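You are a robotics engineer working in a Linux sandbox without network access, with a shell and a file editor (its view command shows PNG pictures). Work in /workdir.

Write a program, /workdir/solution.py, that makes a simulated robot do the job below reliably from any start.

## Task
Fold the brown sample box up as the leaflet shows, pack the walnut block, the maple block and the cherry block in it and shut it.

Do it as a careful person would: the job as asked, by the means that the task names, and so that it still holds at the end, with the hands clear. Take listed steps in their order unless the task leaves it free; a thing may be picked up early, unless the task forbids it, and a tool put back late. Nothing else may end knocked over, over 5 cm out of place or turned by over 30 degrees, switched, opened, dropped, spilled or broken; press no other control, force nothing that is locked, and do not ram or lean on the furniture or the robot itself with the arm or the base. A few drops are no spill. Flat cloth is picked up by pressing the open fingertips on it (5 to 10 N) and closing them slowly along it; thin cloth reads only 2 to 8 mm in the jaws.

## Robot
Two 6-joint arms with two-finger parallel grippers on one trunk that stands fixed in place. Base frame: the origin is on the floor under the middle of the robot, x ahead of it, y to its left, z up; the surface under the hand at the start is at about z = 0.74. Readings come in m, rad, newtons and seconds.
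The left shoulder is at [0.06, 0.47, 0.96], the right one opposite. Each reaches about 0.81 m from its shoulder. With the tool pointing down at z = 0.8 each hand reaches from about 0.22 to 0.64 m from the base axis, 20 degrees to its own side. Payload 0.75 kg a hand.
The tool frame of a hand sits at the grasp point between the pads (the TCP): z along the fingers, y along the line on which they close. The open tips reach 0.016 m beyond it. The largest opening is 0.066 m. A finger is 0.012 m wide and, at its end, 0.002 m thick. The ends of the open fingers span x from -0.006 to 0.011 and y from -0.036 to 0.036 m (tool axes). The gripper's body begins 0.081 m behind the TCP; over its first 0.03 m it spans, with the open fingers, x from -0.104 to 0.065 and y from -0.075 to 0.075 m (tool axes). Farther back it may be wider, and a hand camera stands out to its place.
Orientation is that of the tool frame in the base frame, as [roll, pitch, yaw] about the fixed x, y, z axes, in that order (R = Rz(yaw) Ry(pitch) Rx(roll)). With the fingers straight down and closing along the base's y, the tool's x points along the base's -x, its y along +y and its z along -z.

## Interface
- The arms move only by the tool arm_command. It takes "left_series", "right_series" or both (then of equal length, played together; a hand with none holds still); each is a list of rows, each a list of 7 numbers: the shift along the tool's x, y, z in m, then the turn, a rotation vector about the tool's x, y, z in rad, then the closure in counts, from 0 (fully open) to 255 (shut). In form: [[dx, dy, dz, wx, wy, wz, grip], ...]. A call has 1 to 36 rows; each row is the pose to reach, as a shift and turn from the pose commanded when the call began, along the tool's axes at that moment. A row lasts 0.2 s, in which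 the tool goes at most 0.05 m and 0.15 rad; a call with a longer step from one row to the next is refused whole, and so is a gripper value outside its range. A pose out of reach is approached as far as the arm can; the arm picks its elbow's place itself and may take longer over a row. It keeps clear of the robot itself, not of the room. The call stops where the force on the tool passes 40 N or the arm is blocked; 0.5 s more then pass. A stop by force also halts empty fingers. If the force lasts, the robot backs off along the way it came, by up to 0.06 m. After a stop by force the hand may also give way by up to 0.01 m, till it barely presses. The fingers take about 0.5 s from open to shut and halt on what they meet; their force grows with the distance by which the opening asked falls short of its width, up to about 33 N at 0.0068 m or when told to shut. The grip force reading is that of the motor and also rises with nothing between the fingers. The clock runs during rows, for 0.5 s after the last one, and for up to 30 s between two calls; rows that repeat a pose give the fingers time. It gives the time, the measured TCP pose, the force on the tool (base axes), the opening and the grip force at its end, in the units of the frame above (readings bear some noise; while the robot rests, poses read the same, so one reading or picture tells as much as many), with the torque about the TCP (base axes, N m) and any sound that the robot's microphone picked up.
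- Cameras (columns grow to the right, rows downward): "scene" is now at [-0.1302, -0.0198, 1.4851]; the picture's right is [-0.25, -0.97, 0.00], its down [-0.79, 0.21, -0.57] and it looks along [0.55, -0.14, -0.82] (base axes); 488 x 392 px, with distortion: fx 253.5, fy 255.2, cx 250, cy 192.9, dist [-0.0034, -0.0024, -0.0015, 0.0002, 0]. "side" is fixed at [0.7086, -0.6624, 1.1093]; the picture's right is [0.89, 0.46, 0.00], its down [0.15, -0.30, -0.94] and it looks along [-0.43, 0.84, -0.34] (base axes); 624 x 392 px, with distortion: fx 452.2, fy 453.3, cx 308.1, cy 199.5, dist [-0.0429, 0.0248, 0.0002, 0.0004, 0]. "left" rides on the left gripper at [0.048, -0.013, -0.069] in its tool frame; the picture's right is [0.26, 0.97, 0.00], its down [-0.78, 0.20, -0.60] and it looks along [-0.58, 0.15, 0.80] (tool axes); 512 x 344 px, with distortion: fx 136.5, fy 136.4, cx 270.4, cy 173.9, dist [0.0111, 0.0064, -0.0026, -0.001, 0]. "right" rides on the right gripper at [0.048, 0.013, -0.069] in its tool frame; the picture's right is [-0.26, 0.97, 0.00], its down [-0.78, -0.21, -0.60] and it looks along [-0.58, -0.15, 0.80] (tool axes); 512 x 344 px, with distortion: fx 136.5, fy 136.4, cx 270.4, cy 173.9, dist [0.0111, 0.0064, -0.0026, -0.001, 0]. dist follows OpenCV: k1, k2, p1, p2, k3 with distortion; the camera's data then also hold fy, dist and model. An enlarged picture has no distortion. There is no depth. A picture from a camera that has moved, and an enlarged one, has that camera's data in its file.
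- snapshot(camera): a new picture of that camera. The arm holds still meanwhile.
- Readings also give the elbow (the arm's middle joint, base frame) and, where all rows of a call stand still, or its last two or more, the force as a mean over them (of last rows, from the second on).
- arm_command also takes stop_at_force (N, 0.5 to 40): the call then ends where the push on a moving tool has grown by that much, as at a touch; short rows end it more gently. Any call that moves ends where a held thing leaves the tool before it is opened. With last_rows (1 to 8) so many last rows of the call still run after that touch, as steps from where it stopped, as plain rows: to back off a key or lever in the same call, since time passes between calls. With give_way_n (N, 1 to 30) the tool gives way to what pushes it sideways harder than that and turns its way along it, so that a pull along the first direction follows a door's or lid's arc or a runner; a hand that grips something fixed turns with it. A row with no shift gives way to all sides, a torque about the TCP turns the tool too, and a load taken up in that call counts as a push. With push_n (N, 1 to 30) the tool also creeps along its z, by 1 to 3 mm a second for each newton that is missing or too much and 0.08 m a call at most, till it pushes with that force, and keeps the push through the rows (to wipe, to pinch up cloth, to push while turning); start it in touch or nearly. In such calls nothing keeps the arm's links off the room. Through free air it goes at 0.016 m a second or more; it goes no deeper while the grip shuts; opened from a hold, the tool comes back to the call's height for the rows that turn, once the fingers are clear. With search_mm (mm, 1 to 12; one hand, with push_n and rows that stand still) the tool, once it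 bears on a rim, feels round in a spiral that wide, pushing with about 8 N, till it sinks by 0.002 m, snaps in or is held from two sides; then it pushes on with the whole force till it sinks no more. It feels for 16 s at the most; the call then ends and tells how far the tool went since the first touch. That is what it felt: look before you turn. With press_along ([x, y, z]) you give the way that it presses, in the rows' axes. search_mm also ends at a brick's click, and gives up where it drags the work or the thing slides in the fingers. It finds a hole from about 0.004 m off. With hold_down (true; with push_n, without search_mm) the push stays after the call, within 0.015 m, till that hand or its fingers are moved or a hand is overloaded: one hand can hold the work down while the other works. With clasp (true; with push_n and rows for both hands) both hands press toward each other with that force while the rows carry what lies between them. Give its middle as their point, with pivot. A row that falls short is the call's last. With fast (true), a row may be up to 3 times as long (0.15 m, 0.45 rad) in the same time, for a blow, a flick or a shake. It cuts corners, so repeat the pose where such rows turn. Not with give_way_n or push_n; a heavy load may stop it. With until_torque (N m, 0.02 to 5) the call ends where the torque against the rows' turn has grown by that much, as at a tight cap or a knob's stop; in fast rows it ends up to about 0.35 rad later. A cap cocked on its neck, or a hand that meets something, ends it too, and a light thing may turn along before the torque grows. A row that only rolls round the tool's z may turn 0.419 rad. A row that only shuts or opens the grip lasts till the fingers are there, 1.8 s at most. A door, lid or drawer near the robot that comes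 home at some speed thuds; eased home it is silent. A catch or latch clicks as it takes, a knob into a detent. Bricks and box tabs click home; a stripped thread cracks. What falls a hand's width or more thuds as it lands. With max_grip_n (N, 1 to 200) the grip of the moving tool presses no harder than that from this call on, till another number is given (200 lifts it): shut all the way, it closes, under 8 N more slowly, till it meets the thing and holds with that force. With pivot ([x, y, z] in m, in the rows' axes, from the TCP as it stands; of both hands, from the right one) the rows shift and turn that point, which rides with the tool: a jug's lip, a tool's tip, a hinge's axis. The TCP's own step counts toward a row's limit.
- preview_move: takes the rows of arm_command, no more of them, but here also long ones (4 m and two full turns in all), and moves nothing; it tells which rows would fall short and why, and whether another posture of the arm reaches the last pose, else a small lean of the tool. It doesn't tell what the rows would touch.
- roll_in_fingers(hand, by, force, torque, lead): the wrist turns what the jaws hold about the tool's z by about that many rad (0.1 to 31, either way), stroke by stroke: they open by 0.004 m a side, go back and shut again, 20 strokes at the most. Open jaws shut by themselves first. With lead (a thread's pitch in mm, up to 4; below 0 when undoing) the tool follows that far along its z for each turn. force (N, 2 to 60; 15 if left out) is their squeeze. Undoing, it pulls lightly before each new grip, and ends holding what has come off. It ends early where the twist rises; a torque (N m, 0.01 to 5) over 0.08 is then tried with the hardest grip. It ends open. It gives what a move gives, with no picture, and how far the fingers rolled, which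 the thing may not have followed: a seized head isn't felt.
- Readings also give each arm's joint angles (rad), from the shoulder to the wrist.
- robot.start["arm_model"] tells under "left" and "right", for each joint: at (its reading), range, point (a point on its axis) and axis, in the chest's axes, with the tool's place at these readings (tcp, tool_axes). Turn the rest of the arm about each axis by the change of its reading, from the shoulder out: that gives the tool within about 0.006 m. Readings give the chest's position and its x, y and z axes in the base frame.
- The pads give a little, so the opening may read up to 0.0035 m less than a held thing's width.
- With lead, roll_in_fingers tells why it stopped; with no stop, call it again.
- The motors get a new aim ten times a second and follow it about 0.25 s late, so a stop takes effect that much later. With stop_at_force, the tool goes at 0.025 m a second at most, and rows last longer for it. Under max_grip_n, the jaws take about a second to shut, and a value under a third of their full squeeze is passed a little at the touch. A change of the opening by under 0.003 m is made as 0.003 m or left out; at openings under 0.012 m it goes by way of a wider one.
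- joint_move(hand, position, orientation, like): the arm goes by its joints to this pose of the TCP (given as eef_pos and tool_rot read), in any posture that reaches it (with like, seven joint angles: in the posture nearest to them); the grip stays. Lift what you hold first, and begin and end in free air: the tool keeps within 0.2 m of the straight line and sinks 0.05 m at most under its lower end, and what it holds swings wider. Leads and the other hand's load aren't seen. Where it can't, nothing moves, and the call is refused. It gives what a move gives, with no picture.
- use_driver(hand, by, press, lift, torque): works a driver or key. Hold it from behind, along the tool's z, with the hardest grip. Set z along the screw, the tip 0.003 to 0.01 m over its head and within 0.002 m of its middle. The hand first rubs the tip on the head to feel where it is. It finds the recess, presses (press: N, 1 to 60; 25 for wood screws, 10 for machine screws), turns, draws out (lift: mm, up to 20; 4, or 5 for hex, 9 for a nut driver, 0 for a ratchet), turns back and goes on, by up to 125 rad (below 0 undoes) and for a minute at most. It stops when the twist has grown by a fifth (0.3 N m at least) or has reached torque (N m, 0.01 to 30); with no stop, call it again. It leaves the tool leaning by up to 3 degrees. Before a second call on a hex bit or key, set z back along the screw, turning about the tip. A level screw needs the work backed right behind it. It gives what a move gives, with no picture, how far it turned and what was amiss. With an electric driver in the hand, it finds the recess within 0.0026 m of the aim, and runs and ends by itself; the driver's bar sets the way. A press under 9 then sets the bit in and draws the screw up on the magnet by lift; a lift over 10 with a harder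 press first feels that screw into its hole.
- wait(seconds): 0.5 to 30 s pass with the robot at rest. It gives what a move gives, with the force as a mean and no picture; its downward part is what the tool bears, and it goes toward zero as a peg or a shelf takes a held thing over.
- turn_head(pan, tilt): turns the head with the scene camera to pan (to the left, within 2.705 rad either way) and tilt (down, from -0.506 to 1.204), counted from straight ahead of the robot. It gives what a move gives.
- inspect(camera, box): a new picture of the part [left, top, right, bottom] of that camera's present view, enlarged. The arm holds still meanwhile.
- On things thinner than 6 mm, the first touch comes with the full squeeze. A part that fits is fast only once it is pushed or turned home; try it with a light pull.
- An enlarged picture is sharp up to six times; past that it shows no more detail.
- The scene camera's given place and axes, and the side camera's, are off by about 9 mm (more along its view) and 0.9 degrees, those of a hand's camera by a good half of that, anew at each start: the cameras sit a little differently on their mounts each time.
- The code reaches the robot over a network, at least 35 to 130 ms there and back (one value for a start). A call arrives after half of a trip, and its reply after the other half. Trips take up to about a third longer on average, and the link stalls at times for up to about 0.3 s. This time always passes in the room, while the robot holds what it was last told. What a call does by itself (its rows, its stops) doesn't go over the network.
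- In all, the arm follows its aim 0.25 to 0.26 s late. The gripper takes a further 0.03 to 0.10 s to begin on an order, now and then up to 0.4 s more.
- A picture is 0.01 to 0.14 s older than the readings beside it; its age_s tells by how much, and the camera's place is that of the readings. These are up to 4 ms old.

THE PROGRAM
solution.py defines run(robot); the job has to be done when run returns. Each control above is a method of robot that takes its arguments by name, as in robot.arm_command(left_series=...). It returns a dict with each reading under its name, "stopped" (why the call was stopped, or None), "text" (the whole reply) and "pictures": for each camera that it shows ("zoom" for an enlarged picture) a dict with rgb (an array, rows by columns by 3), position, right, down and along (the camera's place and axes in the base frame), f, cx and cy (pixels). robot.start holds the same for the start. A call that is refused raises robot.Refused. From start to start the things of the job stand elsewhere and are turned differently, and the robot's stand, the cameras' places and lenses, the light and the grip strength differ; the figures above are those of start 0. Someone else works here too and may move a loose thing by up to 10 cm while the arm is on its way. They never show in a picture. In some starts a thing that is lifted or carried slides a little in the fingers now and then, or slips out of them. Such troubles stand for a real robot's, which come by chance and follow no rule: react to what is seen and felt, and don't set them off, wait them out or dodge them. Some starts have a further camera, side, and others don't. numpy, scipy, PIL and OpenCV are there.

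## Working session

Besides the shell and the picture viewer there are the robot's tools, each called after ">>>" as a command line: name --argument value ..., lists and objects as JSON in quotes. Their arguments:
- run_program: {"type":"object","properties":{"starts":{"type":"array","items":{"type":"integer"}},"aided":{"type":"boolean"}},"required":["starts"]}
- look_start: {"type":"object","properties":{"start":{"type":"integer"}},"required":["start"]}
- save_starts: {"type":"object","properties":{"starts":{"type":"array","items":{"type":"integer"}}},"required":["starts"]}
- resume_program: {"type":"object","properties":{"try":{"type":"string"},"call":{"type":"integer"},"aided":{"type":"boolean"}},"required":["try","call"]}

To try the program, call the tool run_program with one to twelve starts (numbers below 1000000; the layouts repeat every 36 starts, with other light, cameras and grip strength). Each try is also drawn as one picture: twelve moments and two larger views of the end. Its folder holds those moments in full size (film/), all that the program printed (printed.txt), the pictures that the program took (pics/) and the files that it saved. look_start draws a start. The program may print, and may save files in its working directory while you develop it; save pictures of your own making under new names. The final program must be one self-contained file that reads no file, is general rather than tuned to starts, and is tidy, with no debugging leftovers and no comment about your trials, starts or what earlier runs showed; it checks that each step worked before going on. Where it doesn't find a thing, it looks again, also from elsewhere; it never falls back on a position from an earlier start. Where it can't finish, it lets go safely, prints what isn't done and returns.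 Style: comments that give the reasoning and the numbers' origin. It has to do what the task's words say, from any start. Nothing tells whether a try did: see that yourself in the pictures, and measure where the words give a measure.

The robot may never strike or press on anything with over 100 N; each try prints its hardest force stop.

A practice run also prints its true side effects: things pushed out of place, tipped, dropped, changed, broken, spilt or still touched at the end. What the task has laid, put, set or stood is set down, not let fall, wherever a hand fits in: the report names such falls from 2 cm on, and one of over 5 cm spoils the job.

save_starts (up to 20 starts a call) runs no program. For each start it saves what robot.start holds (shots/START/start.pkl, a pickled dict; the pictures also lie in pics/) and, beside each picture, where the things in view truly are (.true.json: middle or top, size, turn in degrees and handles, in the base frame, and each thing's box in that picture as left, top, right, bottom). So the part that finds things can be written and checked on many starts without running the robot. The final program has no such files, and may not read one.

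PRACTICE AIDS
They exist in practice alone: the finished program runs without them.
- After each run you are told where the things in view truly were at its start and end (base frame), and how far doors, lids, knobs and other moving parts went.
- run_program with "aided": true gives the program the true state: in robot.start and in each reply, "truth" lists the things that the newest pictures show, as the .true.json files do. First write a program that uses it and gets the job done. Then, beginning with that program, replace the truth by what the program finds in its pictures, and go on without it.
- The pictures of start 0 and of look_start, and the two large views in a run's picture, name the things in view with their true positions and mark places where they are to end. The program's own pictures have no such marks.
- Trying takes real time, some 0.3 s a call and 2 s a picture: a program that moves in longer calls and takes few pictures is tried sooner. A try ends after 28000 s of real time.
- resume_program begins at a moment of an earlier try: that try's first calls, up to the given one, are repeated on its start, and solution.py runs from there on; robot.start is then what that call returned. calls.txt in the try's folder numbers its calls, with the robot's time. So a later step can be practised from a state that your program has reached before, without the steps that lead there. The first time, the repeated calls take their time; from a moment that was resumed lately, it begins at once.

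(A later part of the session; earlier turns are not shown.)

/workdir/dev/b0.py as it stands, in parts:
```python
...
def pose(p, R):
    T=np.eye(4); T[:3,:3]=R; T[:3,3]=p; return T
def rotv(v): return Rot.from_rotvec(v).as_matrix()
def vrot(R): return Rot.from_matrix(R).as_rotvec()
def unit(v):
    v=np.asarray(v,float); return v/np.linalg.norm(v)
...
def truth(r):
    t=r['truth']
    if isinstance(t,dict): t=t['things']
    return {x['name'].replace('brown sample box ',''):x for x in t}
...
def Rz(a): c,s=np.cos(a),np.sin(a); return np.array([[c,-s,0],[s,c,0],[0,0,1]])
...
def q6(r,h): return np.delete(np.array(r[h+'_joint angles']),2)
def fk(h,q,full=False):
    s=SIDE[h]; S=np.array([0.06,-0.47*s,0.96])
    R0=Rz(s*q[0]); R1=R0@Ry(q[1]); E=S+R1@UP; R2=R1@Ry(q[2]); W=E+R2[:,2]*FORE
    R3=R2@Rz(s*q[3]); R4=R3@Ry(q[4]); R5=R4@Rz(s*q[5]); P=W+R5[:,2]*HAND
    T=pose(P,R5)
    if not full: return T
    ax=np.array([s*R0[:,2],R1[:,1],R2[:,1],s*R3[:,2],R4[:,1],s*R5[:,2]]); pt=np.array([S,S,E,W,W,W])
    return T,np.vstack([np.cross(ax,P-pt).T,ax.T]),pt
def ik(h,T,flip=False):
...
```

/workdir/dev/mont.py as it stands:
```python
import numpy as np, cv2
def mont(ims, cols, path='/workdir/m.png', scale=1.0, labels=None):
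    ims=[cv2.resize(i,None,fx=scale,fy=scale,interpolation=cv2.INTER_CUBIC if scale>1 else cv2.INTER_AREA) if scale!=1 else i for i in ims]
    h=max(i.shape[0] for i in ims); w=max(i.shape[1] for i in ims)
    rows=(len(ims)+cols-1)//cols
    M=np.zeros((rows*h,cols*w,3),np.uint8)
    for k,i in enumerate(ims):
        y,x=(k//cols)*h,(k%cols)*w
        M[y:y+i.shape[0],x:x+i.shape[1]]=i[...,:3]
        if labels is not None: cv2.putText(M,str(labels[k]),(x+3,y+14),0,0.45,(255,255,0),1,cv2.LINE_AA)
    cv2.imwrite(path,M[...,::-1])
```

```bash
cd /workdir; python3 - <<'EOF'
import pickle,sys
sys.path.insert(0,'dev')
from b0 import *
from mont import *
d=pickle.load(open('runs/005_start1/log.pkl','rb'))
for i,e in enumerate(d['log']):
    if e['kind']=='move':
        r=e['r'];h=e.get('hand','left')
        M=pose(r[h+'_eef_pos'],Rot.from_euler('xyz',r[h+'_tool_rot']).as_matrix());C=e['cmd'][h]
        ex=[l for l in r['text'].split('\n') if l and not l.startswith(('left_','right_','time','chest','head','left joints','right joints'))]
        t=truth(r).get('brown sample box',{}).get('centre')
        if i<12 or ex or 50<i<75: print(i,r['time'],h,M[:3,3],np.round((M-C)[:3,3]*1000,1),t,[x[:110] for x in ex])
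P=[e for e in d['log'] if e['kind']=='pic' and e['tag'] in('sil','fing')]
mont([np.clip(list(e['r']['pictures'].values())[0]['rgb']*1.8,0,255).astype(np.uint8) for e in P if e['tag']=='sil'],4)
EOF
```

```text
0 1.8 left [0.3037 0.4177 1.0452] [ 3.7 -2.3 -4.8] [0.334, -0.082, 0.741] []
1 3.3 right [ 0.3017 -0.418   1.0451] [ 1.7  2.  -4.9] [0.334, -0.082, 0.741] []
4 9.2 left [ 0.3279 -0.0574  0.7946] [-0.4  5.7 -9.2] [0.334, -0.082, 0.741] []
6 11.5 left [ 0.3734 -0.0716  0.8662] [ -2.8   5.5 -34.5] [0.334, -0.082, 0.741] []
8 14.6 left [ 0.3828 -0.0699  0.804 ] [ -4.2   4.7 -10.5] [0.334, -0.082, 0.741] []
10 16.9 left [0.3491 0.1245 0.8783] [ -0.6   0.  -16.1] [0.334, -0.082, 0.741] []
52 88.6 left [ 0.4095 -0.0564  0.8892] [-0.3  3.3 -9.8] [0.334, -0.082, 0.741] []
54 89.9 left [ 0.4169 -0.0365  0.8781] [-2.7  2.  -9.3] [0.334, -0.082, 0.741] []
56 91.3 left [ 0.419  -0.0395  0.9557] [ 119.  -459.5  -94.3] [0.334, -0.082, 0.741] ['left hand out of reach, approached as far as the arm can: row 3 (row 3: the arm is stretched; short by 0.009 m']
57 94.1 right [ 0.3701 -0.1986  0.8369] [-3.4 -5.4 -3.2] [0.334, -0.082, 0.741] []
59 97.6 right [ 0.4131 -0.0018  0.7969] [-2.5 -6.  -8.1] [0.334, -0.082, 0.741] []
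61 98.9 right [ 0.408  -0.0058  0.7887] [ 12.   48.3 -71.1] [0.334, -0.082, 0.741] ['right hand out of reach, approached as far as the arm can: row 3 (row 3: the arm would meet the other arm; sho']
63 99.8 right [ 0.4077 -0.0061  0.788 ] [ 101.9 -118.4  -69.4] [0.334, -0.082, 0.741] ['right hand out of reach, approached as far as the arm can: row 1 (row 1: the arm would meet the other arm; sho']
65 102.3 right [0.2487 0.0545 0.9326] [-140.3  153.4  114.1] [0.334, -0.082, 0.741] []
67 106.8 right [0.1995 0.0238 0.982 ] [-228.4  172.8  129.8] [0.334, -0.082, 0.741] []
69 108.8 right [0.2723 0.022  0.8694] [-127.5   28.9   46.2] [0.334, -0.082, 0.741] []
71 110.5 right [ 0.3048 -0.0166  0.8393] [-82.9 -45.  -22.8] [0.334, -0.082, 0.741] []
73 113.5 right [0.3273 0.0118 0.9407] [ 21.9 119.8  68.1] [0.334, -0.082, 0.741] ['right hand out of reach, approached as far as the arm can: row 12 (row 12: the arm would meet the other arm; s', 'stops so far: 1, the hardest at 40 N', 'stopped in row 12 (right hand): the force on the tool passed its limit at 40 N (the readings are from after th']
75 115.8 right [ 0.2431 -0.0191  0.8351] [-161.2  -23.6  -13.6] [0.334, -0.082, 0.741] ['stops so far: 1, the hardest at 40 N']
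77 119.1 right [ 0.2596 -0.0057  0.9805] [-113.9  148.5   81.9] [0.334, -0.082, 0.741] ['stops so far: 1, the hardest at 40 N']
79 121.4 right [ 0.3387 -0.0426  0.7977] [  25.1 -109.5  -67.7] [0.336, -0.081, 0.742] ['stops so far: 1, the hardest at 40 N']
81 124.2 right [0.271  0.0443 0.8665] [-90.2 104.6  61.4] [0.336, -0.08, 0.742] ['stops so far: 1, the hardest at 40 N']
83 126.9 right [ 0.2469 -0.0662  0.7769] [-157.3 -139.8  -93.2] [0.336, -0.08, 0.742] ['stops so far: 1, the hardest at 40 N']
85 131.8 right [0.2288 0.029  0.9428] [-171.4  224.1   99.2] [0.336, -0.08, 0.742] ['right hand out of reach, approached as far as the arm can: row 21 (row 21: joint 6 at its end (1 is at the sho', 'stops so far: 1, the hardest at 40 N']
87 136.8 right [0.4079 0.0095 0.7645] [ -17.1  -96.6 -114.3] [0.356, -0.072, 0.741] ['stops so far: 2, the hardest at 40 N', 'stopped in row 20 (right hand): the force on the tool passed its limit at 40 N (the readings are from after th']
89 139.6 right [0.3103 0.0348 0.9881] [-55.  175.1 109.3] [0.354, -0.072, 0.742] ['stops so far: 2, the hardest at 40 N']
91 141.9 right [0.3965 0.0884 0.8035] [17.1 14.5 -8.5] [0.354, -0.072, 0.742] ['stops so far: 2, the hardest at 40 N']
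93 144.8 right [0.3734 0.0286 0.8518] [-11.7  24.6 -22.5] [0.354, -0.072, 0.742] ['stops so far: 2, the hardest at 40 N']
95 148.6 right [0.424  0.0792 0.8809] [110.1  33.7  10.3] [0.354, -0.072, 0.742] ['stops so far: 2, the hardest at 40 N']
97 153.3 right [0.443  0.0538 0.8901] [132.9  32.1  10.2] [0.354, -0.072, 0.742] ['stops so far: 2, the hardest at 40 N']
99 155.1 right [0.456  0.0666 0.8755] [167.4  -9.2  -7.6] [0.354, -0.072, 0.742] ['stops so far: 3, the hardest at 40 N', 'stopped in row 6 (right hand): the force on the tool passed its limit at 40 N (the readings are from after the']
101 158.6 right [0.3633 0.0504 0.8773] [28.  51.5 23.5] [0.354, -0.072, 0.742] ['stops so far: 3, the hardest at 40 N']
103 162.2 right [0.2989 0.0123 0.9081] [-68.6  88.2  44.7] [0.354, -0.072, 0.742] ['stops so far: 3, the hardest at 40 N']
105 167.7 right [0.364  0.0322 0.8695] [ 1.5 18.2  7.4] [0.354, -0.072, 0.742] ['stops so far: 3, the hardest at 40 N']
107 169.3 right [0.3404 0.0026 0.8886] [-32.2  27.2   4.3] [0.354, -0.072, 0.742] ['stops so far: 3, the hardest at 40 N']
109 173.6 left [0.4681 0.0002 0.963 ] [ 168.1 -419.8  -87. ] [0.354, -0.072, 0.742] ['stops so far: 3, the hardest at 40 N']
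110 174.4 left [ 0.4685 -0.0013  0.9676] [108.5  38.7  17.6] [0.354, -0.072, 0.742] ['left hand out of reach, approached as far as the arm can: row 1 (row 1: the arm is stretched; short by 0.018 m', 'stops so far: 3, the hardest at 40 N']
112 176.5 left [ 0.469  -0.003   0.9752] [109.   37.   25.2] [0.354, -0.072, 0.742] ['stops so far: 3, the hardest at 40 N']
114 178.9 left [ 0.4682 -0.0029  0.9528] [108.2  37.1   2.8] [0.354, -0.072, 0.742] ['stops so far: 3, the hardest at 40 N']
116 181.0 left [ 0.4688 -0.003   0.9604] [108.8  37.   10.4] [0.354, -0.072, 0.742] ['stops so far: 3, the hardest at 40 N']
119 185.8 left [ 0.4691 -0.0033  0.9547] [109.1  36.7   4.7] [0.354, -0.072, 0.742] ['stops so far: 3, the hardest at 40 N']
121 188.0 left [ 0.4686 -0.0029  0.9582] [108.6  37.1   8.2] [0.354, -0.072, 0.742] ['stops so far: 3, the hardest at 40 N']
123 190.2 left [ 0.4687 -0.0036  0.9564] [108.7  36.4   6.4] [0.354, -0.072, 0.742] ['stops so far: 3, the hardest at 40 N']
125 192.3 left [ 0.469  -0.0033  0.9785] [109.   36.7  28.5] [0.354, -0.072, 0.742] ['stops so far: 3, the hardest at 40 N']
```

View /workdir/m.png

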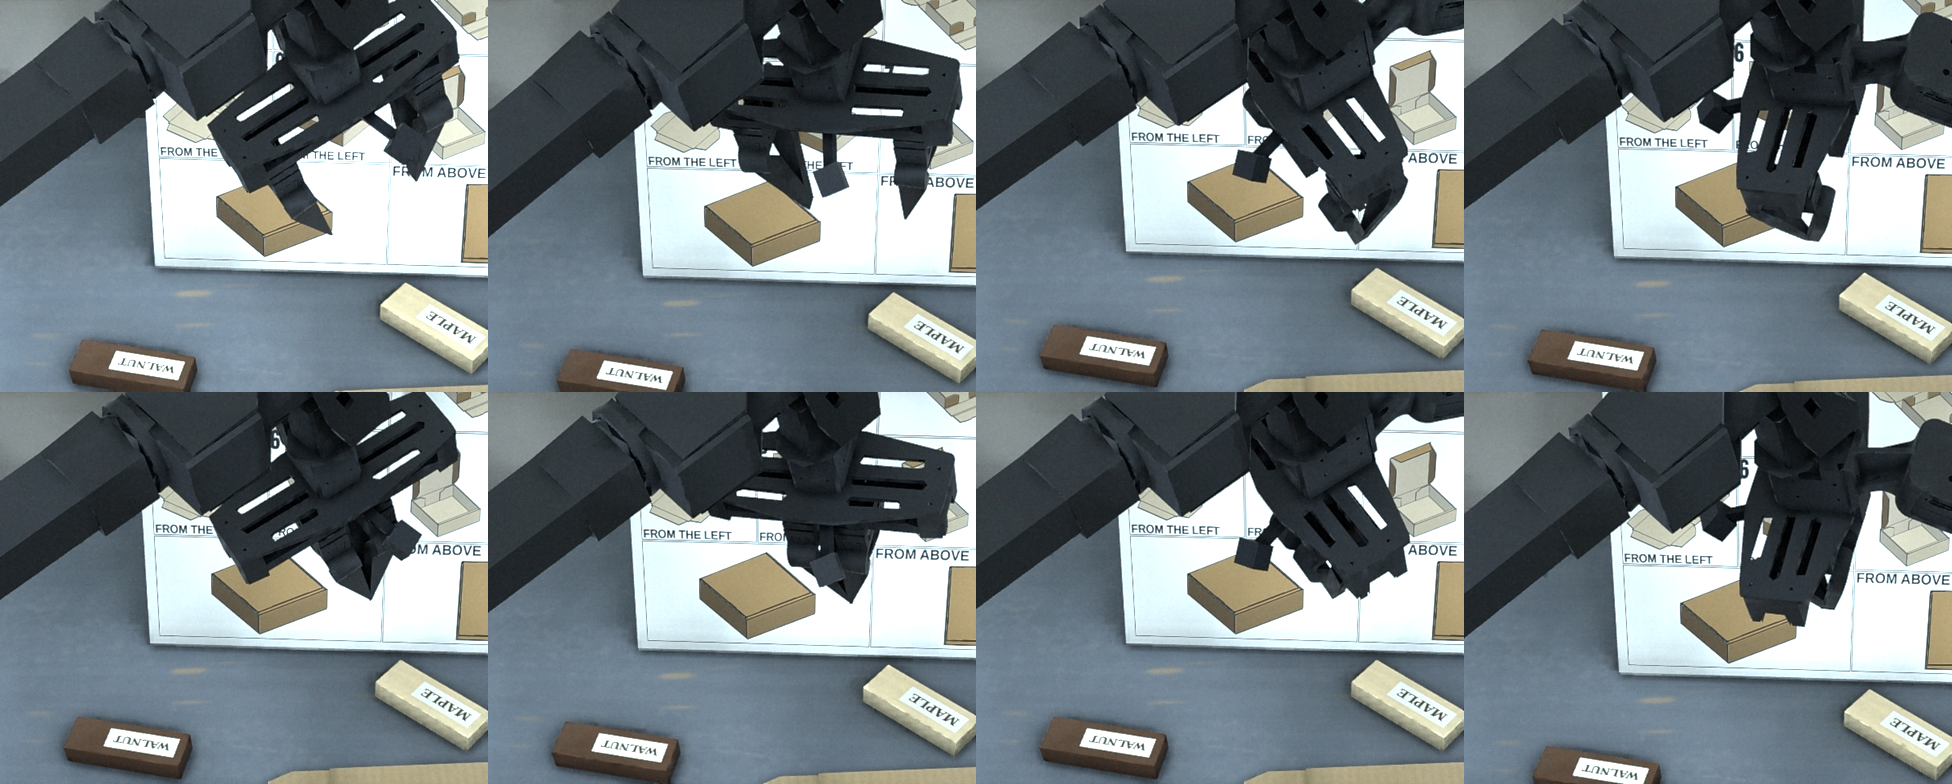

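```bash
cd /workdir; python3 - <<'EOF'
import pickle,sys
sys.path.insert(0,'dev')
from b0 import *
d=pickle.load(open('runs/005_start1/log.pkl','rb'))
prev=None
for i,e in enumerate(d['log'][:56]):
    if e['kind']=='move' and e.get('hand')=='left':
        r=e['r'];h='left'
        M=pose(r[h+'_eef_pos'],Rot.from_euler('xyz',r[h+'_tool_rot']).as_matrix());C=e['cmd'][h]
        q=q6(r,h);qc=ik(h,C);T,J,pt=fk(h,q,True)
        tau=J.T@np.r_[r[h+'_ft_force'],r[h+'_torque']]
        s='' if prev is None else ''.join('+' if x>0 else '-' for x in qc-prev)
        prev=qc
        print(i,np.round(q,2),'dq',np.round((q-qc)*1000).astype(int),s,'tau',np.round(tau,2),'dz',round((M-C)[2,3]*1000,1))
EOF
```

```text
0 [ 0.21 -0.35  1.98 -0.    1.53  0.21] dq [ 8 27 -6 -2 -3  4]  tau [ 0.09 -0.29 -4.06  0.19 -2.69  0.04] dz -4.8
4 [0.92 1.03 0.89 0.62 1.22 0.69] dq [-4  3 24 -3 -9 -5] ++-+-+ tau [ 2.6   2.06  5.9  -0.84  4.95 -0.09] dz -9.2
6 [ 1.14  0.78  1.11 -0.42  0.84  1.35] dq [-4 49  9 13 -1 -1] +-+--+ tau [ 1.41  1.07 -2.77  0.07 -2.75 -0.02] dz -34.5
8 [ 1.02  0.88  1.09  0.05  0.73 -0.38] dq [ 3  7 18 -7 -1  8] -+-+-- tau [ 0.23  1.79  6.18 -0.06  4.   -0.01] dz -10.5
10 [ 0.68  0.36  1.79  0.59  0.92 -0.99] dq [  2  41 -10  -8   2   1] --+++- tau [-1.    0.71 -4.34  0.45 -3.31 -0.05] dz -16.1
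12 [ 0.69  0.37  1.9   0.94  0.99 -2.28] dq [ -3   0   0 -12  -8   9] +++++- tau [-0.19 -1.55 -0.87  0.18 -0.08 -0.04] dz -1.6
14 [0.86 0.87 0.91 0.35 1.05 1.27] dq [-4  6 14  3  1 -6] ++--++ tau [ 1.16  3.2   6.83 -0.43  4.9   0.03] dz -8.8
16 [ 0.98  0.57  1.45 -0.03  1.06  1.3 ] dq [-3 47 -5  5 -7  0] +-+-++ tau [-0.31 -0.09 -5.29 -0.13 -4.06 -0.02] dz -21.6
18 [0.66 0.5  1.79 0.46 0.68 1.44] dq [ 2 43 -8 -2  7  2] --++-+ tau [-1.02 -0.06 -4.91  0.28 -2.7  -0.05] dz -18.0
20 [ 1.06  0.81  0.9   0.09  1.25 -0.6 ] dq [-4  9 13  2 -1  7] ++--+- tau [ 0.37  3.24  7.19 -0.02  5.3   0.04] dz -9.7
22 [0.76 0.8  1.37 0.87 0.8  0.09] dq [ 3 46  0 -9  4  1] --++-+ tau [-1.75  2.09 -3.04  0.25 -2.91 -0.08] dz -26.8
24 [ 0.88  0.84  1.14  0.59  0.6  -1.54] dq [ -2   5  17 -10   6  14] ++---- tau [ 1.24  0.66  4.72 -0.25  3.34  0.12] dz -11.1
26 [1.18 0.9  1.03 0.02 1.   1.36] dq [ -3   6  18  -1  -2 -12] ++--++ tau [-0.28  2.09  5.86 -0.26  4.05 -0.1 ] dz -8.3
28 [0.72 0.36 1.78 0.27 0.98 1.42] dq [ 4 42 -9 -2  1 -1] --++-+ tau [-0.59  0.33 -4.55  0.13 -3.42 -0.05] dz -15.2
30 [ 0.99  0.89  0.96 -0.13  1.08 -0.83] dq [-3  7 10  3  9 10] ++--+- tau [-0.53  2.7   6.67  0.35  5.01  0.13] dz -8.7
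32 [ 1.    1.08  0.75  0.17  0.73 -1.03] dq [ -2  11   9 -18  14  14] ++-+-- tau [ 0.82  1.97  5.7  -0.13  4.7  -0.02] dz -12.5
34 [0.84 0.39 1.81 0.12 0.83 0.25] dq [ -4  41  -5  -1  -4 -12] --+-++ tau [ 0.04  0.31 -4.75  0.01 -3.41 -0.14] dz -16.3
36 [ 0.71  1.    0.85  0.6   1.32 -1.27] dq [ 3  4 20 -9 -6  6] -+-++- tau [ 2.92  2.79  6.21 -0.8   5.1  -0.  ] dz -8.8
38 [0.82 0.85 0.95 0.44 1.45 1.12] dq [ -5  48  14  -1  -5 -11] +-+-++ tau [ 0.05  4.15  3.02 -0.95  0.52 -0.05] dz -30.4
40 [1.14 1.07 0.67 0.   1.34 0.11] dq [-3 12  1  6  7  1] ++---- tau [-0.32 -0.56  1.51  0.04  2.22  0.07] dz -7.0
42 [ 0.65  0.18  2.23  1.12  0.63 -0.46] dq [  1  37   1   1  -3 -13] --++-- tau [-1.24  0.95 -3.67  0.62 -2.27 -0.05] dz -14.5
44 [ 0.8   0.44  1.92  0.05  0.47 -0.54] dq [-3  2 10  7 10 -1] ++---- tau [-0.31  0.41  4.51  0.01  2.43  0.1 ] dz -4.1
46 [ 0.57  0.61  1.62  0.99  0.85 -2.35] dq [  5   1  23  -2 -13   0] -+-++- tau [ 2.88 -0.33  3.84 -0.69  2.65 -0.03] dz -7.6
48 [ 0.62  0.56  1.61  0.82  1.   -1.56] dq [-3 42 11 -2 -3 -7] +-+-++ tau [-0.61  3.51  1.86 -0.76 -0.7   0.03] dz -24.2
50 [ 0.97  1.02  0.66  0.36  1.43 -1.67] dq [ -4  -8  48   7 -23  -1] ++--+- tau [ 1.79  3.88  7.04 -0.27  6.11  0.07] dz -9.4
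52 [ 1.04  0.83  0.89 -0.22  1.05  1.52] dq [-4 10  6  6  2 -6] +-+--+ tau [-1.44  3.11  6.9   0.23  5.1   0.04] dz -9.8
54 [0.94 0.91 0.74 0.05 1.25 1.4 ] dq [  4   0  29  -7 -16   4] -+-++- tau [ 0.42  4.05  7.43 -0.09  5.78  0.03] dz -9.3
```

```bash
cd /workdir; cat > dev/flat0.py <<'EOF'
import cv2
from b0 import *
HALF=[(0,-176.1),(27.5,-176.1),(29.5,-179),(60.5,-179),(62.5,-176.1),(76,-176.1),(78.6,-127.1),(82.5,-127.1),None,
      (84.2,-127.1),(84.2,-136.7),(114.8,-136.7),(124.7,-116.9),(124.7,-78.6),(126.6,-78.6),(126.6,78.6),(124.7,78.6),(124.7,110.3),(114.8,130.6),(84.2,130.6),None,
      (77.8,133.3),(84.2,134.4),(92.3,139.8),(102.2,151.5),(114.4,172.4),(114.4,258.4),(77.8,272.4),(77.8,279.6),(72.7,280),(61.2,316),(0,316),None,
      (26.9,-77),(26.9,-72.4),(63.3,-72.4),(63.3,-77),(26.9,-77)]
def flat_edges(step=4):
    P=[];N=[];I=[]
    for k,(a,b) in enumerate(zip(HALF[:-1],HALF[1:])):
        if a is None or b is None: continue
        a=np.array(a,float);b=np.array(b,float);L=np.linalg.norm(b-a)
        if L<6: continue
        t=(b-a)/L;n=np.array([t[1],-t[0]])
        m=max(1,int((L-3)/step))
        for s in (np.arange(m)+.5)/m:
            p=a+t*(1.5+s*(L-3))
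            for sg in (1,-1):
                P.append([sg*p[0],p[1],0]);N.append([sg*n[0],n[1],0]);I.append(k)
    return np.array(P)/1000,np.array(N,float),np.array(I)
def campose(p): 
    R=np.column_stack([p['right'],p['down'],p['along']]);u,_,v=np.linalg.svd(R)
    return pose(p['position'],u@v)
def project(p,Pc):
    z=np.maximum(Pc[:,2],1e-3);x=Pc[:,0]/z;y=Pc[:,1]/z
    if 'dist' in p:
        k1,k2,p1,p2,k3=p['dist'];r2=x*x+y*y;k=1+r2*(k1+r2*(k2+r2*k3))
        x,y=x*k+2*p1*x*y+p2*(r2+2*x*x),y*k+p1*(r2+2*y*y)+2*p2*x*y
    return np.column_stack([p['cx']+p['f']*x,p['cy']+p.get('fy',p['f'])*y])
def tf(T,P): return P@T[:3,:3].T+T[:3,3]
def twist(x): return pose(x[:3],rotv(x[3:]))
def samp(im,uv):
    s=uv.shape[:-1];m=uv.reshape(s[0],-1,2).astype(np.float32)
    return cv2.remap(im,m[...,0],m[...,1],cv2.INTER_LINEAR,borderMode=cv2.BORDER_REPLICATE).reshape(s+im.shape[2:])
def fit_flat(p,X,ranges=(24,16,10,6,4,3,2,2),off=(0,0),bad=None):
    "X: box top face in camera frame"
    P,N,I=flat_edges();rgb=p['rgb'].astype(np.float32)
    F=cv2.GaussianBlur(rgb[...,0]-rgb[...,2],(0,0),0.7);H,W=F.shape
    ok_im=np.ones((H,W),np.float32) if bad is None else (~bad).astype(np.float32)
    for rg in ranges:
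        pr=lambda X,P:project(p,tf(X,P))+off
        uv=pr(X,P);Tn=np.cross(N,[0,0,1.]);t=pr(X,P+1e-4*Tn)-uv;t/=np.linalg.norm(t,axis=1)[:,None]+1e-12
        n=np.column_stack([t[:,1],-t[:,0]]);n*=np.sign(((pr(X,P+1e-4*N)-uv)*n).sum(1))[:,None]
        s=np.arange(-rg-1,rg+1.01,0.5)
        Q=uv[:,None]+n[:,None]*s[None,:,None]
        v=samp(F,Q);okk=samp(ok_im,Q)
        g=(v[:,:-2]-v[:,2:])*(okk[:,1:-1]>0.99);k=np.clip(g.argmax(1),1,g.shape[1]-2);i=np.arange(len(k))
        a,b,c=g[i,k-1],g[i,k],g[i,k+1]
        d=s[1:-1][k]+0.25*np.clip((a-c)/np.minimum(a-2*b+c,-1e-6),-2,2)
        e=uv+n*d[:,None]
        ok=(b>4)&(tf(X,P)[:,2]>0.02)&(e>3).all(1)&(e[:,0]<W-4)&(e[:,1]<H-4)&(samp(ok_im,uv[:,None])[:,0]>0.99)
        if ok.sum()<12: return None
        for it in range(4):
            r=((e-pr(X,P))*n).sum(1)
            J=np.column_stack([((pr(twist(np.eye(6)[j]*1e-5)@X,P)-pr(X,P))*n).sum(1)/1e-5 for j in range(6)])
            w=ok/(1+(r/max(0.4,rg/4))**2)
            pri=np.diag([1/.01**2]*3+[1/.1**2]*3)*(rg/4)**2*(10 if rg>5 else 1)
            A=J.T@(J*w[:,None])+pri
            X=twist(np.linalg.solve(A,J.T@(w*r)))@X
    inl=ok&(np.abs(r)<1)
    return dict(X=X,n=inl.sum(),nok=ok.sum(),rms=np.sqrt((r[inl]**2).mean()),cov=np.linalg.inv(A)*0.3**2,uv=pr(X,P),ok=ok,inl=inl,e=e,P=P,nn=n,I=I,r=r)
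EOF
cat > dev/an1.py <<'EOF'
import pickle,sys
sys.path.insert(0,'dev')
from flat0 import *
from mont import *
d=pickle.load(open('runs/005_start1/log.pkl','rb'))
B=pose([0.3338,-0.0818,0.7429],Rz(np.radians(2.0)))
E=[e for e in d['log'][:56] if e['kind']=='pic' and e['tag']=='hand']
mx=np.max([e['r']['pictures']['left']['rgb'].astype(float)[...,0] for e in E],0)
bad=cv2.dilate(((mx<75)&(np.arange(344)[:,None]>120)).astype(np.uint8),np.ones((5,5)))>0
ims=[];out=[]
for e in E:
    p=e['r']['pictures']['left'];C=campose(p);st=e['state']
    M=pose(st['left_eef_pos'],Rot.from_euler('xyz',st['left_tool_rot']).as_matrix())
    f=fit_flat(p,np.linalg.inv(C)@B,bad=bad)
    if f is None: continue
    Ct=B@np.linalg.inv(f['X']);Mt=Ct@np.linalg.inv(C)@M
    print(np.round(q6(st,'left'),2),f['n'],f['nok'],round(f['rms'],2),'dTCP',np.round((Mt-M)[:3,3]*1000,1),'dR w',np.round(np.degrees(vrot(Mt[:3,:3]@M[:3,:3].T)),1),'tool',np.round(np.degrees(vrot(M[:3,:3].T@Mt[:3,:3])),1),'sd',np.round(np.sqrt(np.diag(f['cov']))[3:]*57,2))
    im=p['rgb'].copy();im[bad]//=3
    for u,o,k in zip(f['uv'],f['ok'],f['inl']):
        if np.abs(u).max()<1e4: cv2.circle(im,(int(u[0]),int(u[1])),1,(0,255,0) if k else (255,0,0) if o else (0,0,255),-1)
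    ims.append(im); out.append((st,p,f))
mont(ims[:12],4,scale=0.9)
EOF
python3 dev/an1.py
```

```text
[0.92 1.03 0.89 0.62 1.22 0.69] 161 163 0.23 dTCP [-3.8 -9.9  0.7] dR w [ 1.1 -2.   1.5] tool [-0.6 -2.5 -0.9] sd [0.04 0.03 0.02]
[ 1.14  0.78  1.11 -0.42  0.84  1.35] 146 146 0.2 dTCP [-12.1 -16.7   7.1] dR w [-1.7 -1.8 -0.3] tool [ 1.8 -1.7 -0.1] sd [0.16 0.09 0.03]
[ 1.02  0.88  1.09  0.05  0.73 -0.38] 117 117 0.3 dTCP [-16.2  -6.9   3. ] dR w [-1.1 -1.8  0.7] tool [-1.7 -1.3 -0.2] sd [0.06 0.18 0.09]
[ 0.68  0.36  1.79  0.59  0.92 -0.99] 197 197 0.22 dTCP [-12.2  -2.8   2.3] dR w [ 1.1 -2.2  1.2] tool [-2.7  0.3 -0.3] sd [0.04 0.06 0.07]
[ 0.69  0.37  1.9   0.94  0.99 -2.28] 201 201 0.17 dTCP [-9.4  6.9 -5.3] dR w [ 1.9 -1.1  0.9] tool [-0.   2.3 -0.7] sd [0.06 0.04 0.07]
[0.86 0.87 0.91 0.35 1.05 1.27] 104 104 0.17 dTCP [ -2.1 -10.1   4.6] dR w [ 0.1 -2.5  1.5] tool [ 1.4 -2.5 -0.2] sd [0.28 0.25 0.04]
[ 0.98  0.57  1.45 -0.03  1.06  1.3 ] 152 153 0.2 dTCP [ -3.7 -15.6   3.8] dR w [-0.7 -3.   0.5] tool [ 1.6 -2.6 -0.4] sd [0.08 0.06 0.02]
[0.66 0.5  1.79 0.46 0.68 1.44] 110 112 0.28 dTCP [ 3.9 -6.6  3.6] dR w [ 0.9 -1.9  0.6] tool [ 1.4 -1.7  0.1] sd [0.06 0.07 0.04]
[ 1.06  0.81  0.9   0.09  1.25 -0.6 ] 153 153 0.31 dTCP [-13.6  -5.5   1.9] dR w [-0.7 -2.2  1.4] tool [-2.5 -0.6 -0.9] sd [0.08 0.13 0.11]
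[0.76 0.8  1.37 0.87 0.8  0.09] 112 113 0.27 dTCP [-6.2 -6.9  3.5] dR w [ 1.5 -1.3  1.3] tool [-1.6 -1.8 -0.4] sd [0.08 0.07 0.04]
[ 0.88  0.84  1.14  0.59  0.6  -1.54] 85 89 0.24 dTCP [-14.    0.5  -1.6] dR w [ 0.  -1.4  1.2] tool [-1.6  0.9 -0. ] sd [0.16 0.1  0.13]
[1.18 0.9  1.03 0.02 1.   1.36] 174 177 0.27 dTCP [ -5.7 -14.5   4.7] dR w [-1.1 -2.1  0.7] tool [ 1.5 -2.  -0.3] sd [0.03 0.03 0.02]
[0.72 0.36 1.78 0.27 0.98 1.42] 122 122 0.21 dTCP [ 3.7 -9.7  3. ] dR w [ 0.6 -2.5  0.8] tool [ 1.6 -2.1 -0.4] sd [0.09 0.13 0.05]
[ 0.99  0.89  0.96 -0.13  1.08 -0.83] 118 120 0.18 dTCP [-15.5  -6.    4.2] dR w [-0.3 -2.4  0.9] tool [-2.4  0.6 -0.6] sd [0.17 0.1  0.09]
[ 1.    1.08  0.75  0.17  0.73 -1.03] 75 75 0.18 dTCP [-16.4  -0.7   0.7] dR w [-0.8 -1.7  1.1] tool [-2.1  0.1 -0.2] sd [0.26 0.18 0.16]
[0.84 0.39 1.81 0.12 0.83 0.25] 134 137 0.29 dTCP [ -7.5 -13.1   4.3] dR w [-0.3 -2.3  0.4] tool [-0.9 -2.1 -0.1] sd [0.07 0.03 0.03]
[ 0.71  1.    0.85  0.6   1.32 -1.27] 160 163 0.22 dTCP [-11.5   1.   -0.3] dR w [ 1.4 -1.9  1.7] tool [-2.2  1.5 -1.1] sd [0.04 0.06 0.05]
[0.82 0.85 0.95 0.44 1.45 1.12] 219 219 0.2 dTCP [  0.4 -11.5  -0.5] dR w [ 1.  -2.4  1.6] tool [ 0.6 -2.7 -1.3] sd [0.04 0.02 0.02]
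[1.14 1.07 0.67 0.   1.34 0.11] 129 129 0.29 dTCP [-13.3 -11.2   1.9] dR w [-1.  -2.5  1.1] tool [-1.6 -2.2 -1. ] sd [0.09 0.08 0.06]
[ 0.65  0.18  2.23  1.12  0.63 -0.46] 260 261 0.24 dTCP [-7.8 -4.9  3.7] dR w [ 1.8 -1.3  0.8] tool [-2.1 -1.1  0.1] sd [0.04 0.03 0.03]
[ 0.8   0.44  1.92  0.05  0.47 -0.54] 160 160 0.27 dTCP [-14.1  -8.3   3.4] dR w [-1.  -1.9 -0.1] tool [-1.6 -1.5  0.3] sd [0.03 0.06 0.04]
[ 0.57  0.61  1.62  0.99  0.85 -2.35] 181 181 0.25 dTCP [-11.7   6.4  -5.4] dR w [ 1.8 -0.9  1. ] tool [-0.   2.2 -0.3] sd [0.05 0.03 0.07]
[ 0.62  0.56  1.61  0.82  1.   -1.56] 182 182 0.22 dTCP [-12.4   2.5  -1. ] dR w [ 1.8 -1.5  1.2] tool [-1.8  1.8 -0.6] sd [0.03 0.05 0.06]
[ 0.97  1.02  0.66  0.36  1.43 -1.67] 169 169 0.3 dTCP [-8.   3.1 -1.5] dR w [ 0.2 -2.   1.7] tool [-1.4  1.9 -1.2] sd [0.05 0.06 0.04]
[ 1.04  0.83  0.89 -0.22  1.05  1.52] 85 85 0.18 dTCP [ -7.7 -15.    7.3] dR w [-1.2 -2.8  0.5] tool [ 2.1 -2.3 -0.3] sd [0.44 0.24 0.09]
[0.94 0.91 0.74 0.05 1.25 1.4 ] 95 95 0.19 dTCP [ -3.  -13.1   5.1] dR w [-0.4 -2.7  1.3] tool [ 1.6 -2.4 -0.7] sd [0.33 0.13 0.06]
```

View /workdir/m.png

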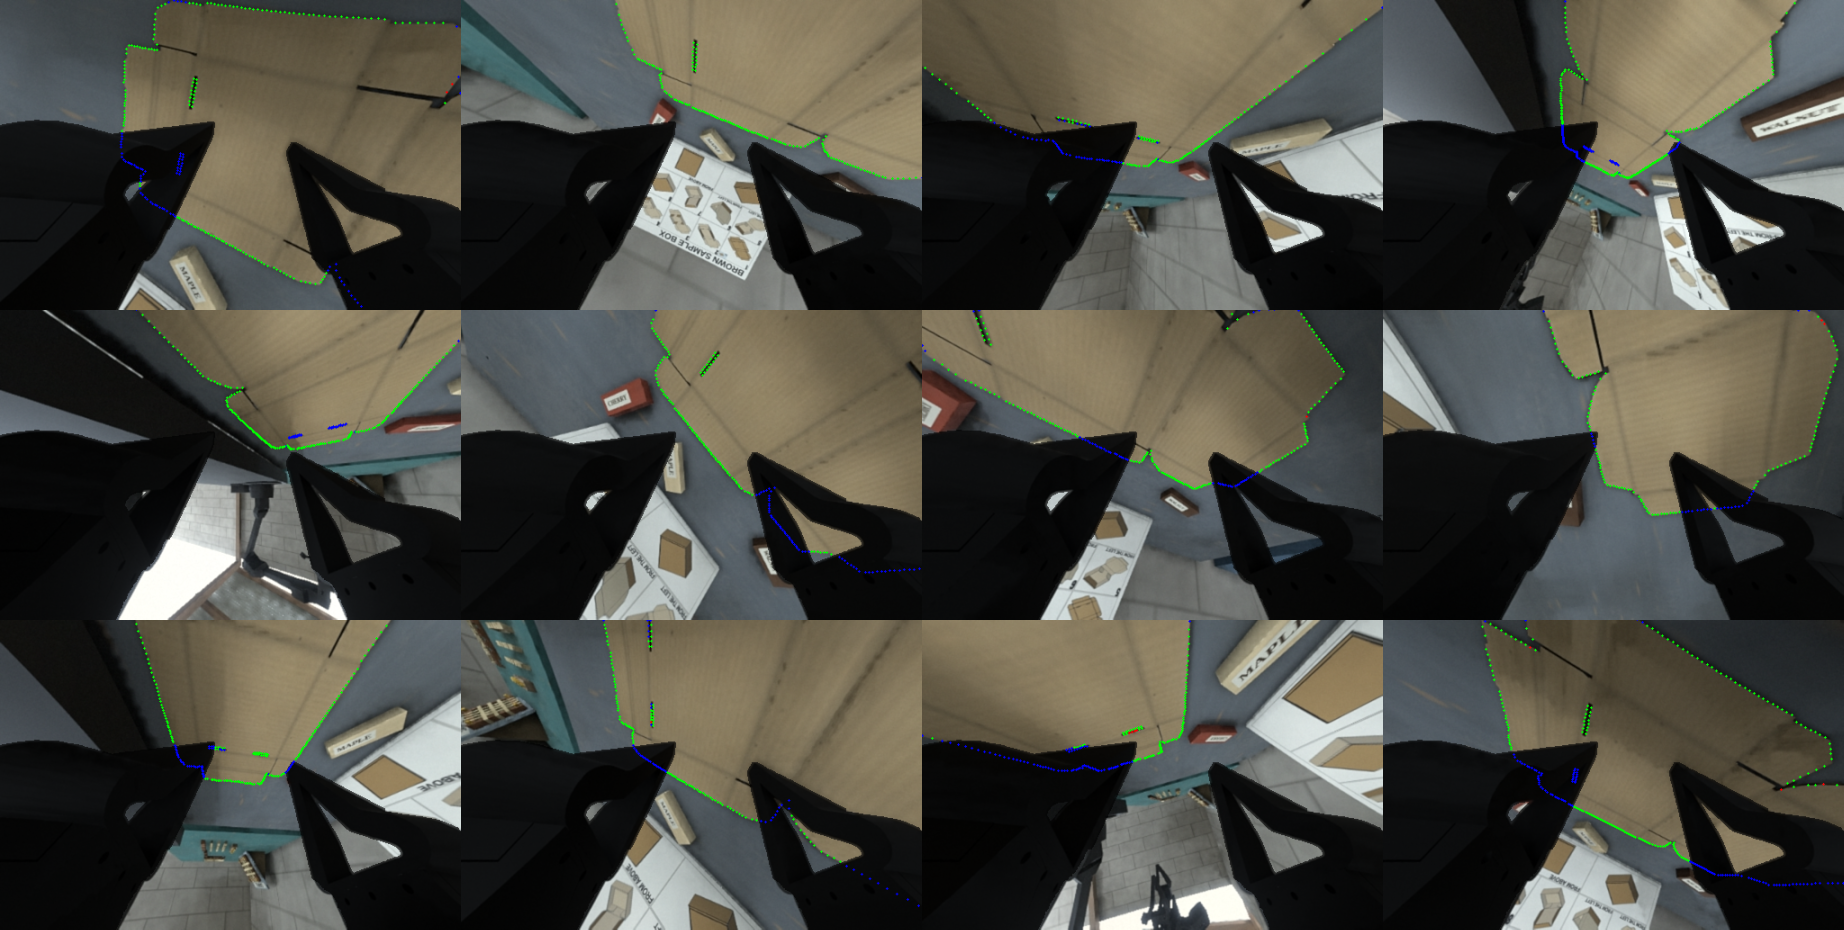

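```bash
cd /workdir; cat >> dev/an1.py <<'EOF'
from scipy.optimize import least_squares
def grav(h,q):
    T,J,pt=fk(h,q,True)
    S,E,W=pt[0],pt[2],pt[3]
    ms=[(0.8,S+0.7*(E-S),1),(0.32,E+0.35*(W-E),2),(0.41,E+0.85*(W-E),3),(0.11,W+0.04*T[:3,2],4),(0.6,W+0.11*T[:3,2]-0.015*T[:3,0],5)]
    tau=np.zeros(6)
    for m,c,k in ms:
        for j in range(k+1): tau[j]+=J[3:,j]@np.cross(c-pt[j],[0,0,-9.81*m])
    return tau
D=[]
for st,p,f in out:
    M=pose(st['left_eef_pos'],Rot.from_euler('xyz',st['left_tool_rot']).as_matrix())
    q=q6(st,'left');T,J,pt=fk('left',q,True)
    D.append((M,campose(p),J,grav('left',q),f,q))
print(np.round([x[3] for x in D],2)[:8])
def run(names):
    sizes=dict(off=6,mount=6,flex=5,back=5,box=3,base=6,gain=6,sin=12)
    def un(x):
        o={k:np.zeros(n) for k,n in sizes.items()};i=0
        for k in names: o[k]=x[i:i+sizes[k]];i+=sizes[k]
        return o
    def errs(x):
        o=un(x);R=[]
        for M,C,J,tau,f,q in D:
            dq=o['off']+np.r_[0,o['flex']*tau[1:]]+np.r_[0,o['back']*np.tanh(tau[1:]/0.05)]+o['gain']*(q-1)+o['sin'][:6]*np.sin(q)+o['sin'][6:]*np.cos(q)
            v=J@dq;Mt=twist(o['base'])@pose(M[:3,3]+v[:3],rotv(v[3:])@M[:3,:3])
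            Ct=Mt@np.linalg.inv(M)@C@twist(o['mount'])
            Bt=B@twist(np.r_[o['box'][:2],0,0,0,o['box'][2]])
            E=f['X']@np.linalg.inv(np.linalg.inv(Ct)@Bt)
            R.append(np.r_[E[:3,3],vrot(E[:3,:3])])
        return np.array(R)
    Ls=[np.linalg.cholesky(np.linalg.inv(x[4]['cov']*4+np.diag([.0003**2]*3+[.001**2]*3))).T for x in D]
    s=least_squares(lambda x:np.r_[np.concatenate([L@e for L,e in zip(Ls,errs(x))]),x/0.05],np.zeros(sum(sizes[k] for k in names)))
    e=errs(s.x);print(names,'chi',round(np.sqrt(2*s.cost/len(D)/6),2),'mm',np.round(e[:,:3].std(0)*1000,2),'deg',np.round(np.degrees(e[:,3:].std(0)),2))
    for k in names: print('    ',k,np.round(un(s.x)[k]*1000,1))
run(['off','mount']);run(['off','mount','box']);run(['off','mount','flex']);run(['off','mount','back']);run(['off','mount','flex','back']);run(['off','mount','flex','back','base']);run(['off','mount','flex','back','gain'])
EOF
python3 dev/an1.py | tail -42
```

```text
[ 1.04  0.83  0.89 -0.22  1.05  1.52] 85 85 0.18 dTCP [ -7.7 -15.    7.3] dR w [-1.2 -2.8  0.5] tool [ 2.1 -2.3 -0.3] sd [0.44 0.24 0.09]
[0.94 0.91 0.74 0.05 1.25 1.4 ] 95 95 0.19 dTCP [ -3.  -13.1   5.1] dR w [-0.4 -2.7  1.3] tool [ 1.6 -2.4 -0.7] sd [0.33 0.13 0.06]
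[[ 0.    8.98  3.34 -0.3   0.02  0.03]
 [ 0.    8.57  3.59  0.27  0.26  0.02]
 [ 0.    8.82  3.53 -0.05  0.36 -0.01]
 [ 0.    6.22  3.05 -0.29  0.03  0.02]
 [ 0.    5.91  2.69 -0.41 -0.24 -0.02]
 [ 0.    8.85  3.61 -0.12  0.22  0.03]
 [ 0.    7.32  3.16  0.09  0.06  0.  ]
 [ 0.    6.56  2.72 -0.08  0.09  0.01]]
['off', 'mount'] chi 2.08 mm [2.33 1.49 0.91] deg [0.39 0.38 0.29]
     off [  21.8   -0.2    8.1  -32.5  -35.2 -125.5]
     mount [ -16.7    1.    -4.6   -5.7  101.3 -135.6]
['off', 'mount', 'box'] chi 0.91 mm [0.91 1.11 0.45] deg [0.23 0.19 0.1 ]
     off [ 11.6  10.3  -8.7 -34.3 -33.5  27. ]
     mount [-8.3  0.9 -5.9 -2.   4.2 -6.1]
     box [ 8.4  0.5 -2.3]
['off', 'mount', 'flex'] chi 1.77 mm [1.9  1.48 0.97] deg [0.35 0.33 0.2 ]
     off [ 21.4 -21.2  12.5 -31.2 -38.9 -28. ]
     mount [-11.9  -1.4  -3.1  -5.5  42.7 -57.2]
     flex [  1.4   1.6  10.2   8.8 -15.4]
['off', 'mount', 'back'] chi 2.06 mm [2.31 1.48 0.92] deg [0.38 0.37 0.28]
     off [  21.7   -0.6    4.3  -32.3  -35.2 -117.5]
     mount [ -16.4    0.7   -4.3   -6.    96.4 -129.8]
     back [-0.6  4.3  0.8  1.2 -1.2]
['off', 'mount', 'flex', 'back'] chi 1.77 mm [1.9  1.48 0.97] deg [0.35 0.32 0.2 ]
     off [ 21.4 -10.6   6.2 -31.2 -38.8 -28.5]
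     mount [-11.9  -1.4  -3.1  -5.5  43.  -57.6]
     flex [ 1.4  1.6  9.5  8.7 18.1]
     back [-10.6   6.2   0.2   0.   -2.2]
['off', 'mount', 'flex', 'back', 'base'] chi 0.79 mm [0.78 1.08 0.44] deg [0.22 0.18 0.08]
     off [  3.4   6.3  -6.6 -33.3 -34.8  -0.6]
     mount [ -9.7   0.4  -4.9  -2.4  20.1 -28.3]
     flex [-0.3  2.   2.9  0.2 11.9]
     back [ 6.3 -6.6 -0.2 -0.3 -2.1]
     base [-10.9  -0.1   1.    1.   -1.5  -5.9]
['off', 'mount', 'flex', 'back', 'gain'] chi 1.69 mm [1.76 1.52 0.85] deg [0.36 0.31 0.18]
     off [ 21.1  -6.1  16.1 -27.1 -42.1  17.7]
     mount [ -9.6  -1.5  -3.8  -5.3  15.3 -19.8]
     flex [ 0.1 -2.8 13.   5.4 12.7]
     back [-6.1 16.1  0.3 -0.1 -3.3]
     gain [-2.5 -0.1 -8.4  3.3 -5.2  0.5]
```

```bash
cd /workdir; python3 - <<'EOF'
src=open('dev/an1.py').read()
src=src[:src.index('print(np.round([x[3]')]
src=src.replace("    print(np.round(q6(st","    if 0: print(np.round(q6(st")
exec(src)
qs=[q6(d['log'][0]['r'],'left')]+[x[5] for x in D]
DIR=np.sign(np.diff(qs,axis=0))
sizes=dict(off=6,mount=6,flex=5,back=5,box=3,base=6,gain=6,sin=12,f=1,c=2,dirn=6,link=4,grow=1,bt=3,side=2)
def run(names):
    def un(x):
        o={k:np.zeros(n) for k,n in sizes.items()};i=0
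        for k in names: o[k]=x[i:i+sizes[k]];i+=sizes[k]
        return o
    def errs(x):
        o=un(x);R=[]
        for k,(M,C,J,tau,f,q) in enumerate(D):
            dq=o['off']+np.r_[0,o['flex']*tau[1:]]+np.r_[0,o['back']*np.tanh(tau[1:]/0.05)]+o['gain']*(q-1)+o['sin'][:6]*np.sin(q)+o['sin'][6:]*np.cos(q)+o['dirn']*DIR[k]
            T0,_,pt=fk('left',q,True);T1=fk('left',q+dq)
            Mt=twist(np.r_[o['base'][:3]+o['bt'],o['base'][3:]])@T1@np.linalg.inv(T0)@M
            Mt[:3,3]+=o['link'][0]*unit(pt[2]-pt[0])+o['link'][1]*unit(pt[3]-pt[2])+o['link'][2]*J[3:,1]+o['link'][3]*J[3:,4]
            Ct=Mt@np.linalg.inv(M)@C@twist(o['mount'])
            Bt=B@twist(np.r_[o['box'][:2],0,0,0,o['box'][2]])
            p=dict(out[k][1]);p['f']*=1+o['f'][0];p['fy']*=1+o['f'][0];p['cx']+=o['c'][0]*100;p['cy']+=o['c'][1]*100
            m=f['inl']
            N=flat_N[m]
            R.append(((project(p,tf(np.linalg.inv(Ct)@Bt,f['P'][m]+o['grow']*N))-f['e'][m])*f['nn'][m]).sum(1))
        return R
    s=least_squares(lambda x:np.r_[np.concatenate(errs(x)),x/0.05],np.zeros(sum(sizes[k] for k in names)))
    e=errs(s.x);print(names,'rms',round(np.concatenate(e).std(),3),np.round([x.std() for x in e],1)[:10])
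    for k in names: print('    ',k,np.round(un(s.x)[k]*1000,1))
flat_N=flat_edges()[1]
b=['off','mount','grow']
for x in ([],['box'],['f','c'],['link'],['box','f','c'],['box','dirn'],['box','dirn','f','c'],['box','dirn','f','c','flex','back'],['dirn','f','c','flex','back','base','link']): run(b+x)
EOF
```

```text
['off', 'mount', 'grow'] rms 0.74 [0.5 0.4 0.6 0.4 0.7 0.7 1.2 0.7 0.4 0.4]
     off [ 21.5   3.6   3.9 -31.4 -33.3 279.4]
     mount [   4.9   -0.3   -6.4   -4.9 -143.5  188.6]
     grow [-0.1]
['off', 'mount', 'grow', 'box'] rms 0.375 [0.6 0.3 0.2 0.3 0.2 0.2 0.6 0.3 0.3 0.4]
     off [  8.    9.8  -8.6 -34.1 -32.3 114.9]
     mount [ -3.7   0.4  -5.7  -1.5 -48.2  62.9]
     grow [0.]
     box [10.   1.1  2.1]
['off', 'mount', 'grow', 'f', 'c'] rms 0.686 [0.5 0.3 0.7 0.3 0.7 0.6 1.2 0.8 0.3 0.5]
     off [ 21.5   4.1   3.2 -31.9 -32.7 269.2]
     mount [   3.5   -0.7   -6.9   -0.7 -137.   180.3]
     grow [-0.]
     f [4.6]
     c [-9.1 -9.8]
['off', 'mount', 'grow', 'link'] rms 0.53 [0.3 0.3 0.4 0.3 0.3 0.4 0.9 0.8 0.4 0.4]
     off [ 14.8   4.3   2.3 -32.5 -37.8  92.1]
     mount [ -5.3  -0.2  -5.6  -2.8 -32.9  43.5]
     grow [-0.1]
     link [-0.7 -2.6 -5.3  1.2]
['off', 'mount', 'grow', 'box', 'f', 'c'] rms 0.348 [0.5 0.3 0.3 0.2 0.2 0.2 0.6 0.3 0.3 0.3]
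     off [  8.1   9.8  -8.4 -34.2 -31.8 106.1]
     mount [ -4.7   0.3  -6.2  -1.1 -43.2  55.4]
     grow [0.]
     box [9.7 1.3 2.3]
     f [2.8]
     c [-5.9 -2. ]
['off', 'mount', 'grow', 'box', 'dirn'] rms 0.371 [0.5 0.3 0.2 0.3 0.2 0.2 0.5 0.3 0.3 0.4]
     off [  8.    9.5  -8.2 -34.2 -32.5 120.3]
     mount [ -3.4   0.4  -5.7  -1.5 -51.3  67.1]
     grow [0.]
     box [10.   1.2  2.1]
     dirn [ 0.   0.  -0.2  0.1  0.  -0.2]
['off', 'mount', 'grow', 'box', 'dirn', 'f', 'c'] rms 0.344 [0.5 0.3 0.3 0.2 0.2 0.2 0.5 0.3 0.3 0.4]
     off [  8.1   9.4  -7.8 -34.3 -32.  108.2]
     mount [ -4.6   0.3  -6.1  -1.2 -44.6  57.1]
     grow [0.]
     box [9.7 1.4 2.3]
     dirn [ 0.   0.  -0.1  0.1  0.1  0.3]
     f [2.6]
     c [-6.4 -1.9]
['off', 'mount', 'grow', 'box', 'dirn', 'f', 'c', 'flex', 'back'] rms 0.331 [0.4 0.2 0.2 0.2 0.2 0.2 0.5 0.3 0.3 0.3]
     off [  8.1   3.9  -5.3 -34.4 -33.2 110.4]
     mount [ -4.4   0.2  -6.1  -1.6 -46.1  59.3]
     grow [-0.]
     box [9.6 1.7 2.3]
     dirn [ 0.   0.1 -0.2  0.  -0.1  0.5]
     f [2.8]
     c [-6. -1.]
     flex [-0.   1.7  0.  -3.6 44.1]
     back [ 3.9 -5.3 -0.1  0.  -2.3]
['off', 'mount', 'grow', 'dirn', 'f', 'c', 'flex', 'back', 'base', 'link'] rms 0.296 [0.3 0.2 0.3 0.2 0.2 0.2 0.4 0.4 0.3 0.3]
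     off [  7.4  -0.2   0.  -33.4 -33.8  46.4]
     mount [-7.5  0.4 -5.6  0.8 -8.9  7.9]
     grow [-0.1]
     dirn [ 0.1  0.   0.  -0.1 -0.1  0.2]
     f [0.5]
     c [-5.1 -6.8]
     flex [ 0.4 -1.6 -0.4  0.6 32.4]
     back [-0.2  0.   0.2 -0.4 -1.5]
     base [-9.9  2.3 -2.   6.5  1.3 -2.6]
     link [-1.9 -1.4  0.4 -0.2]
```

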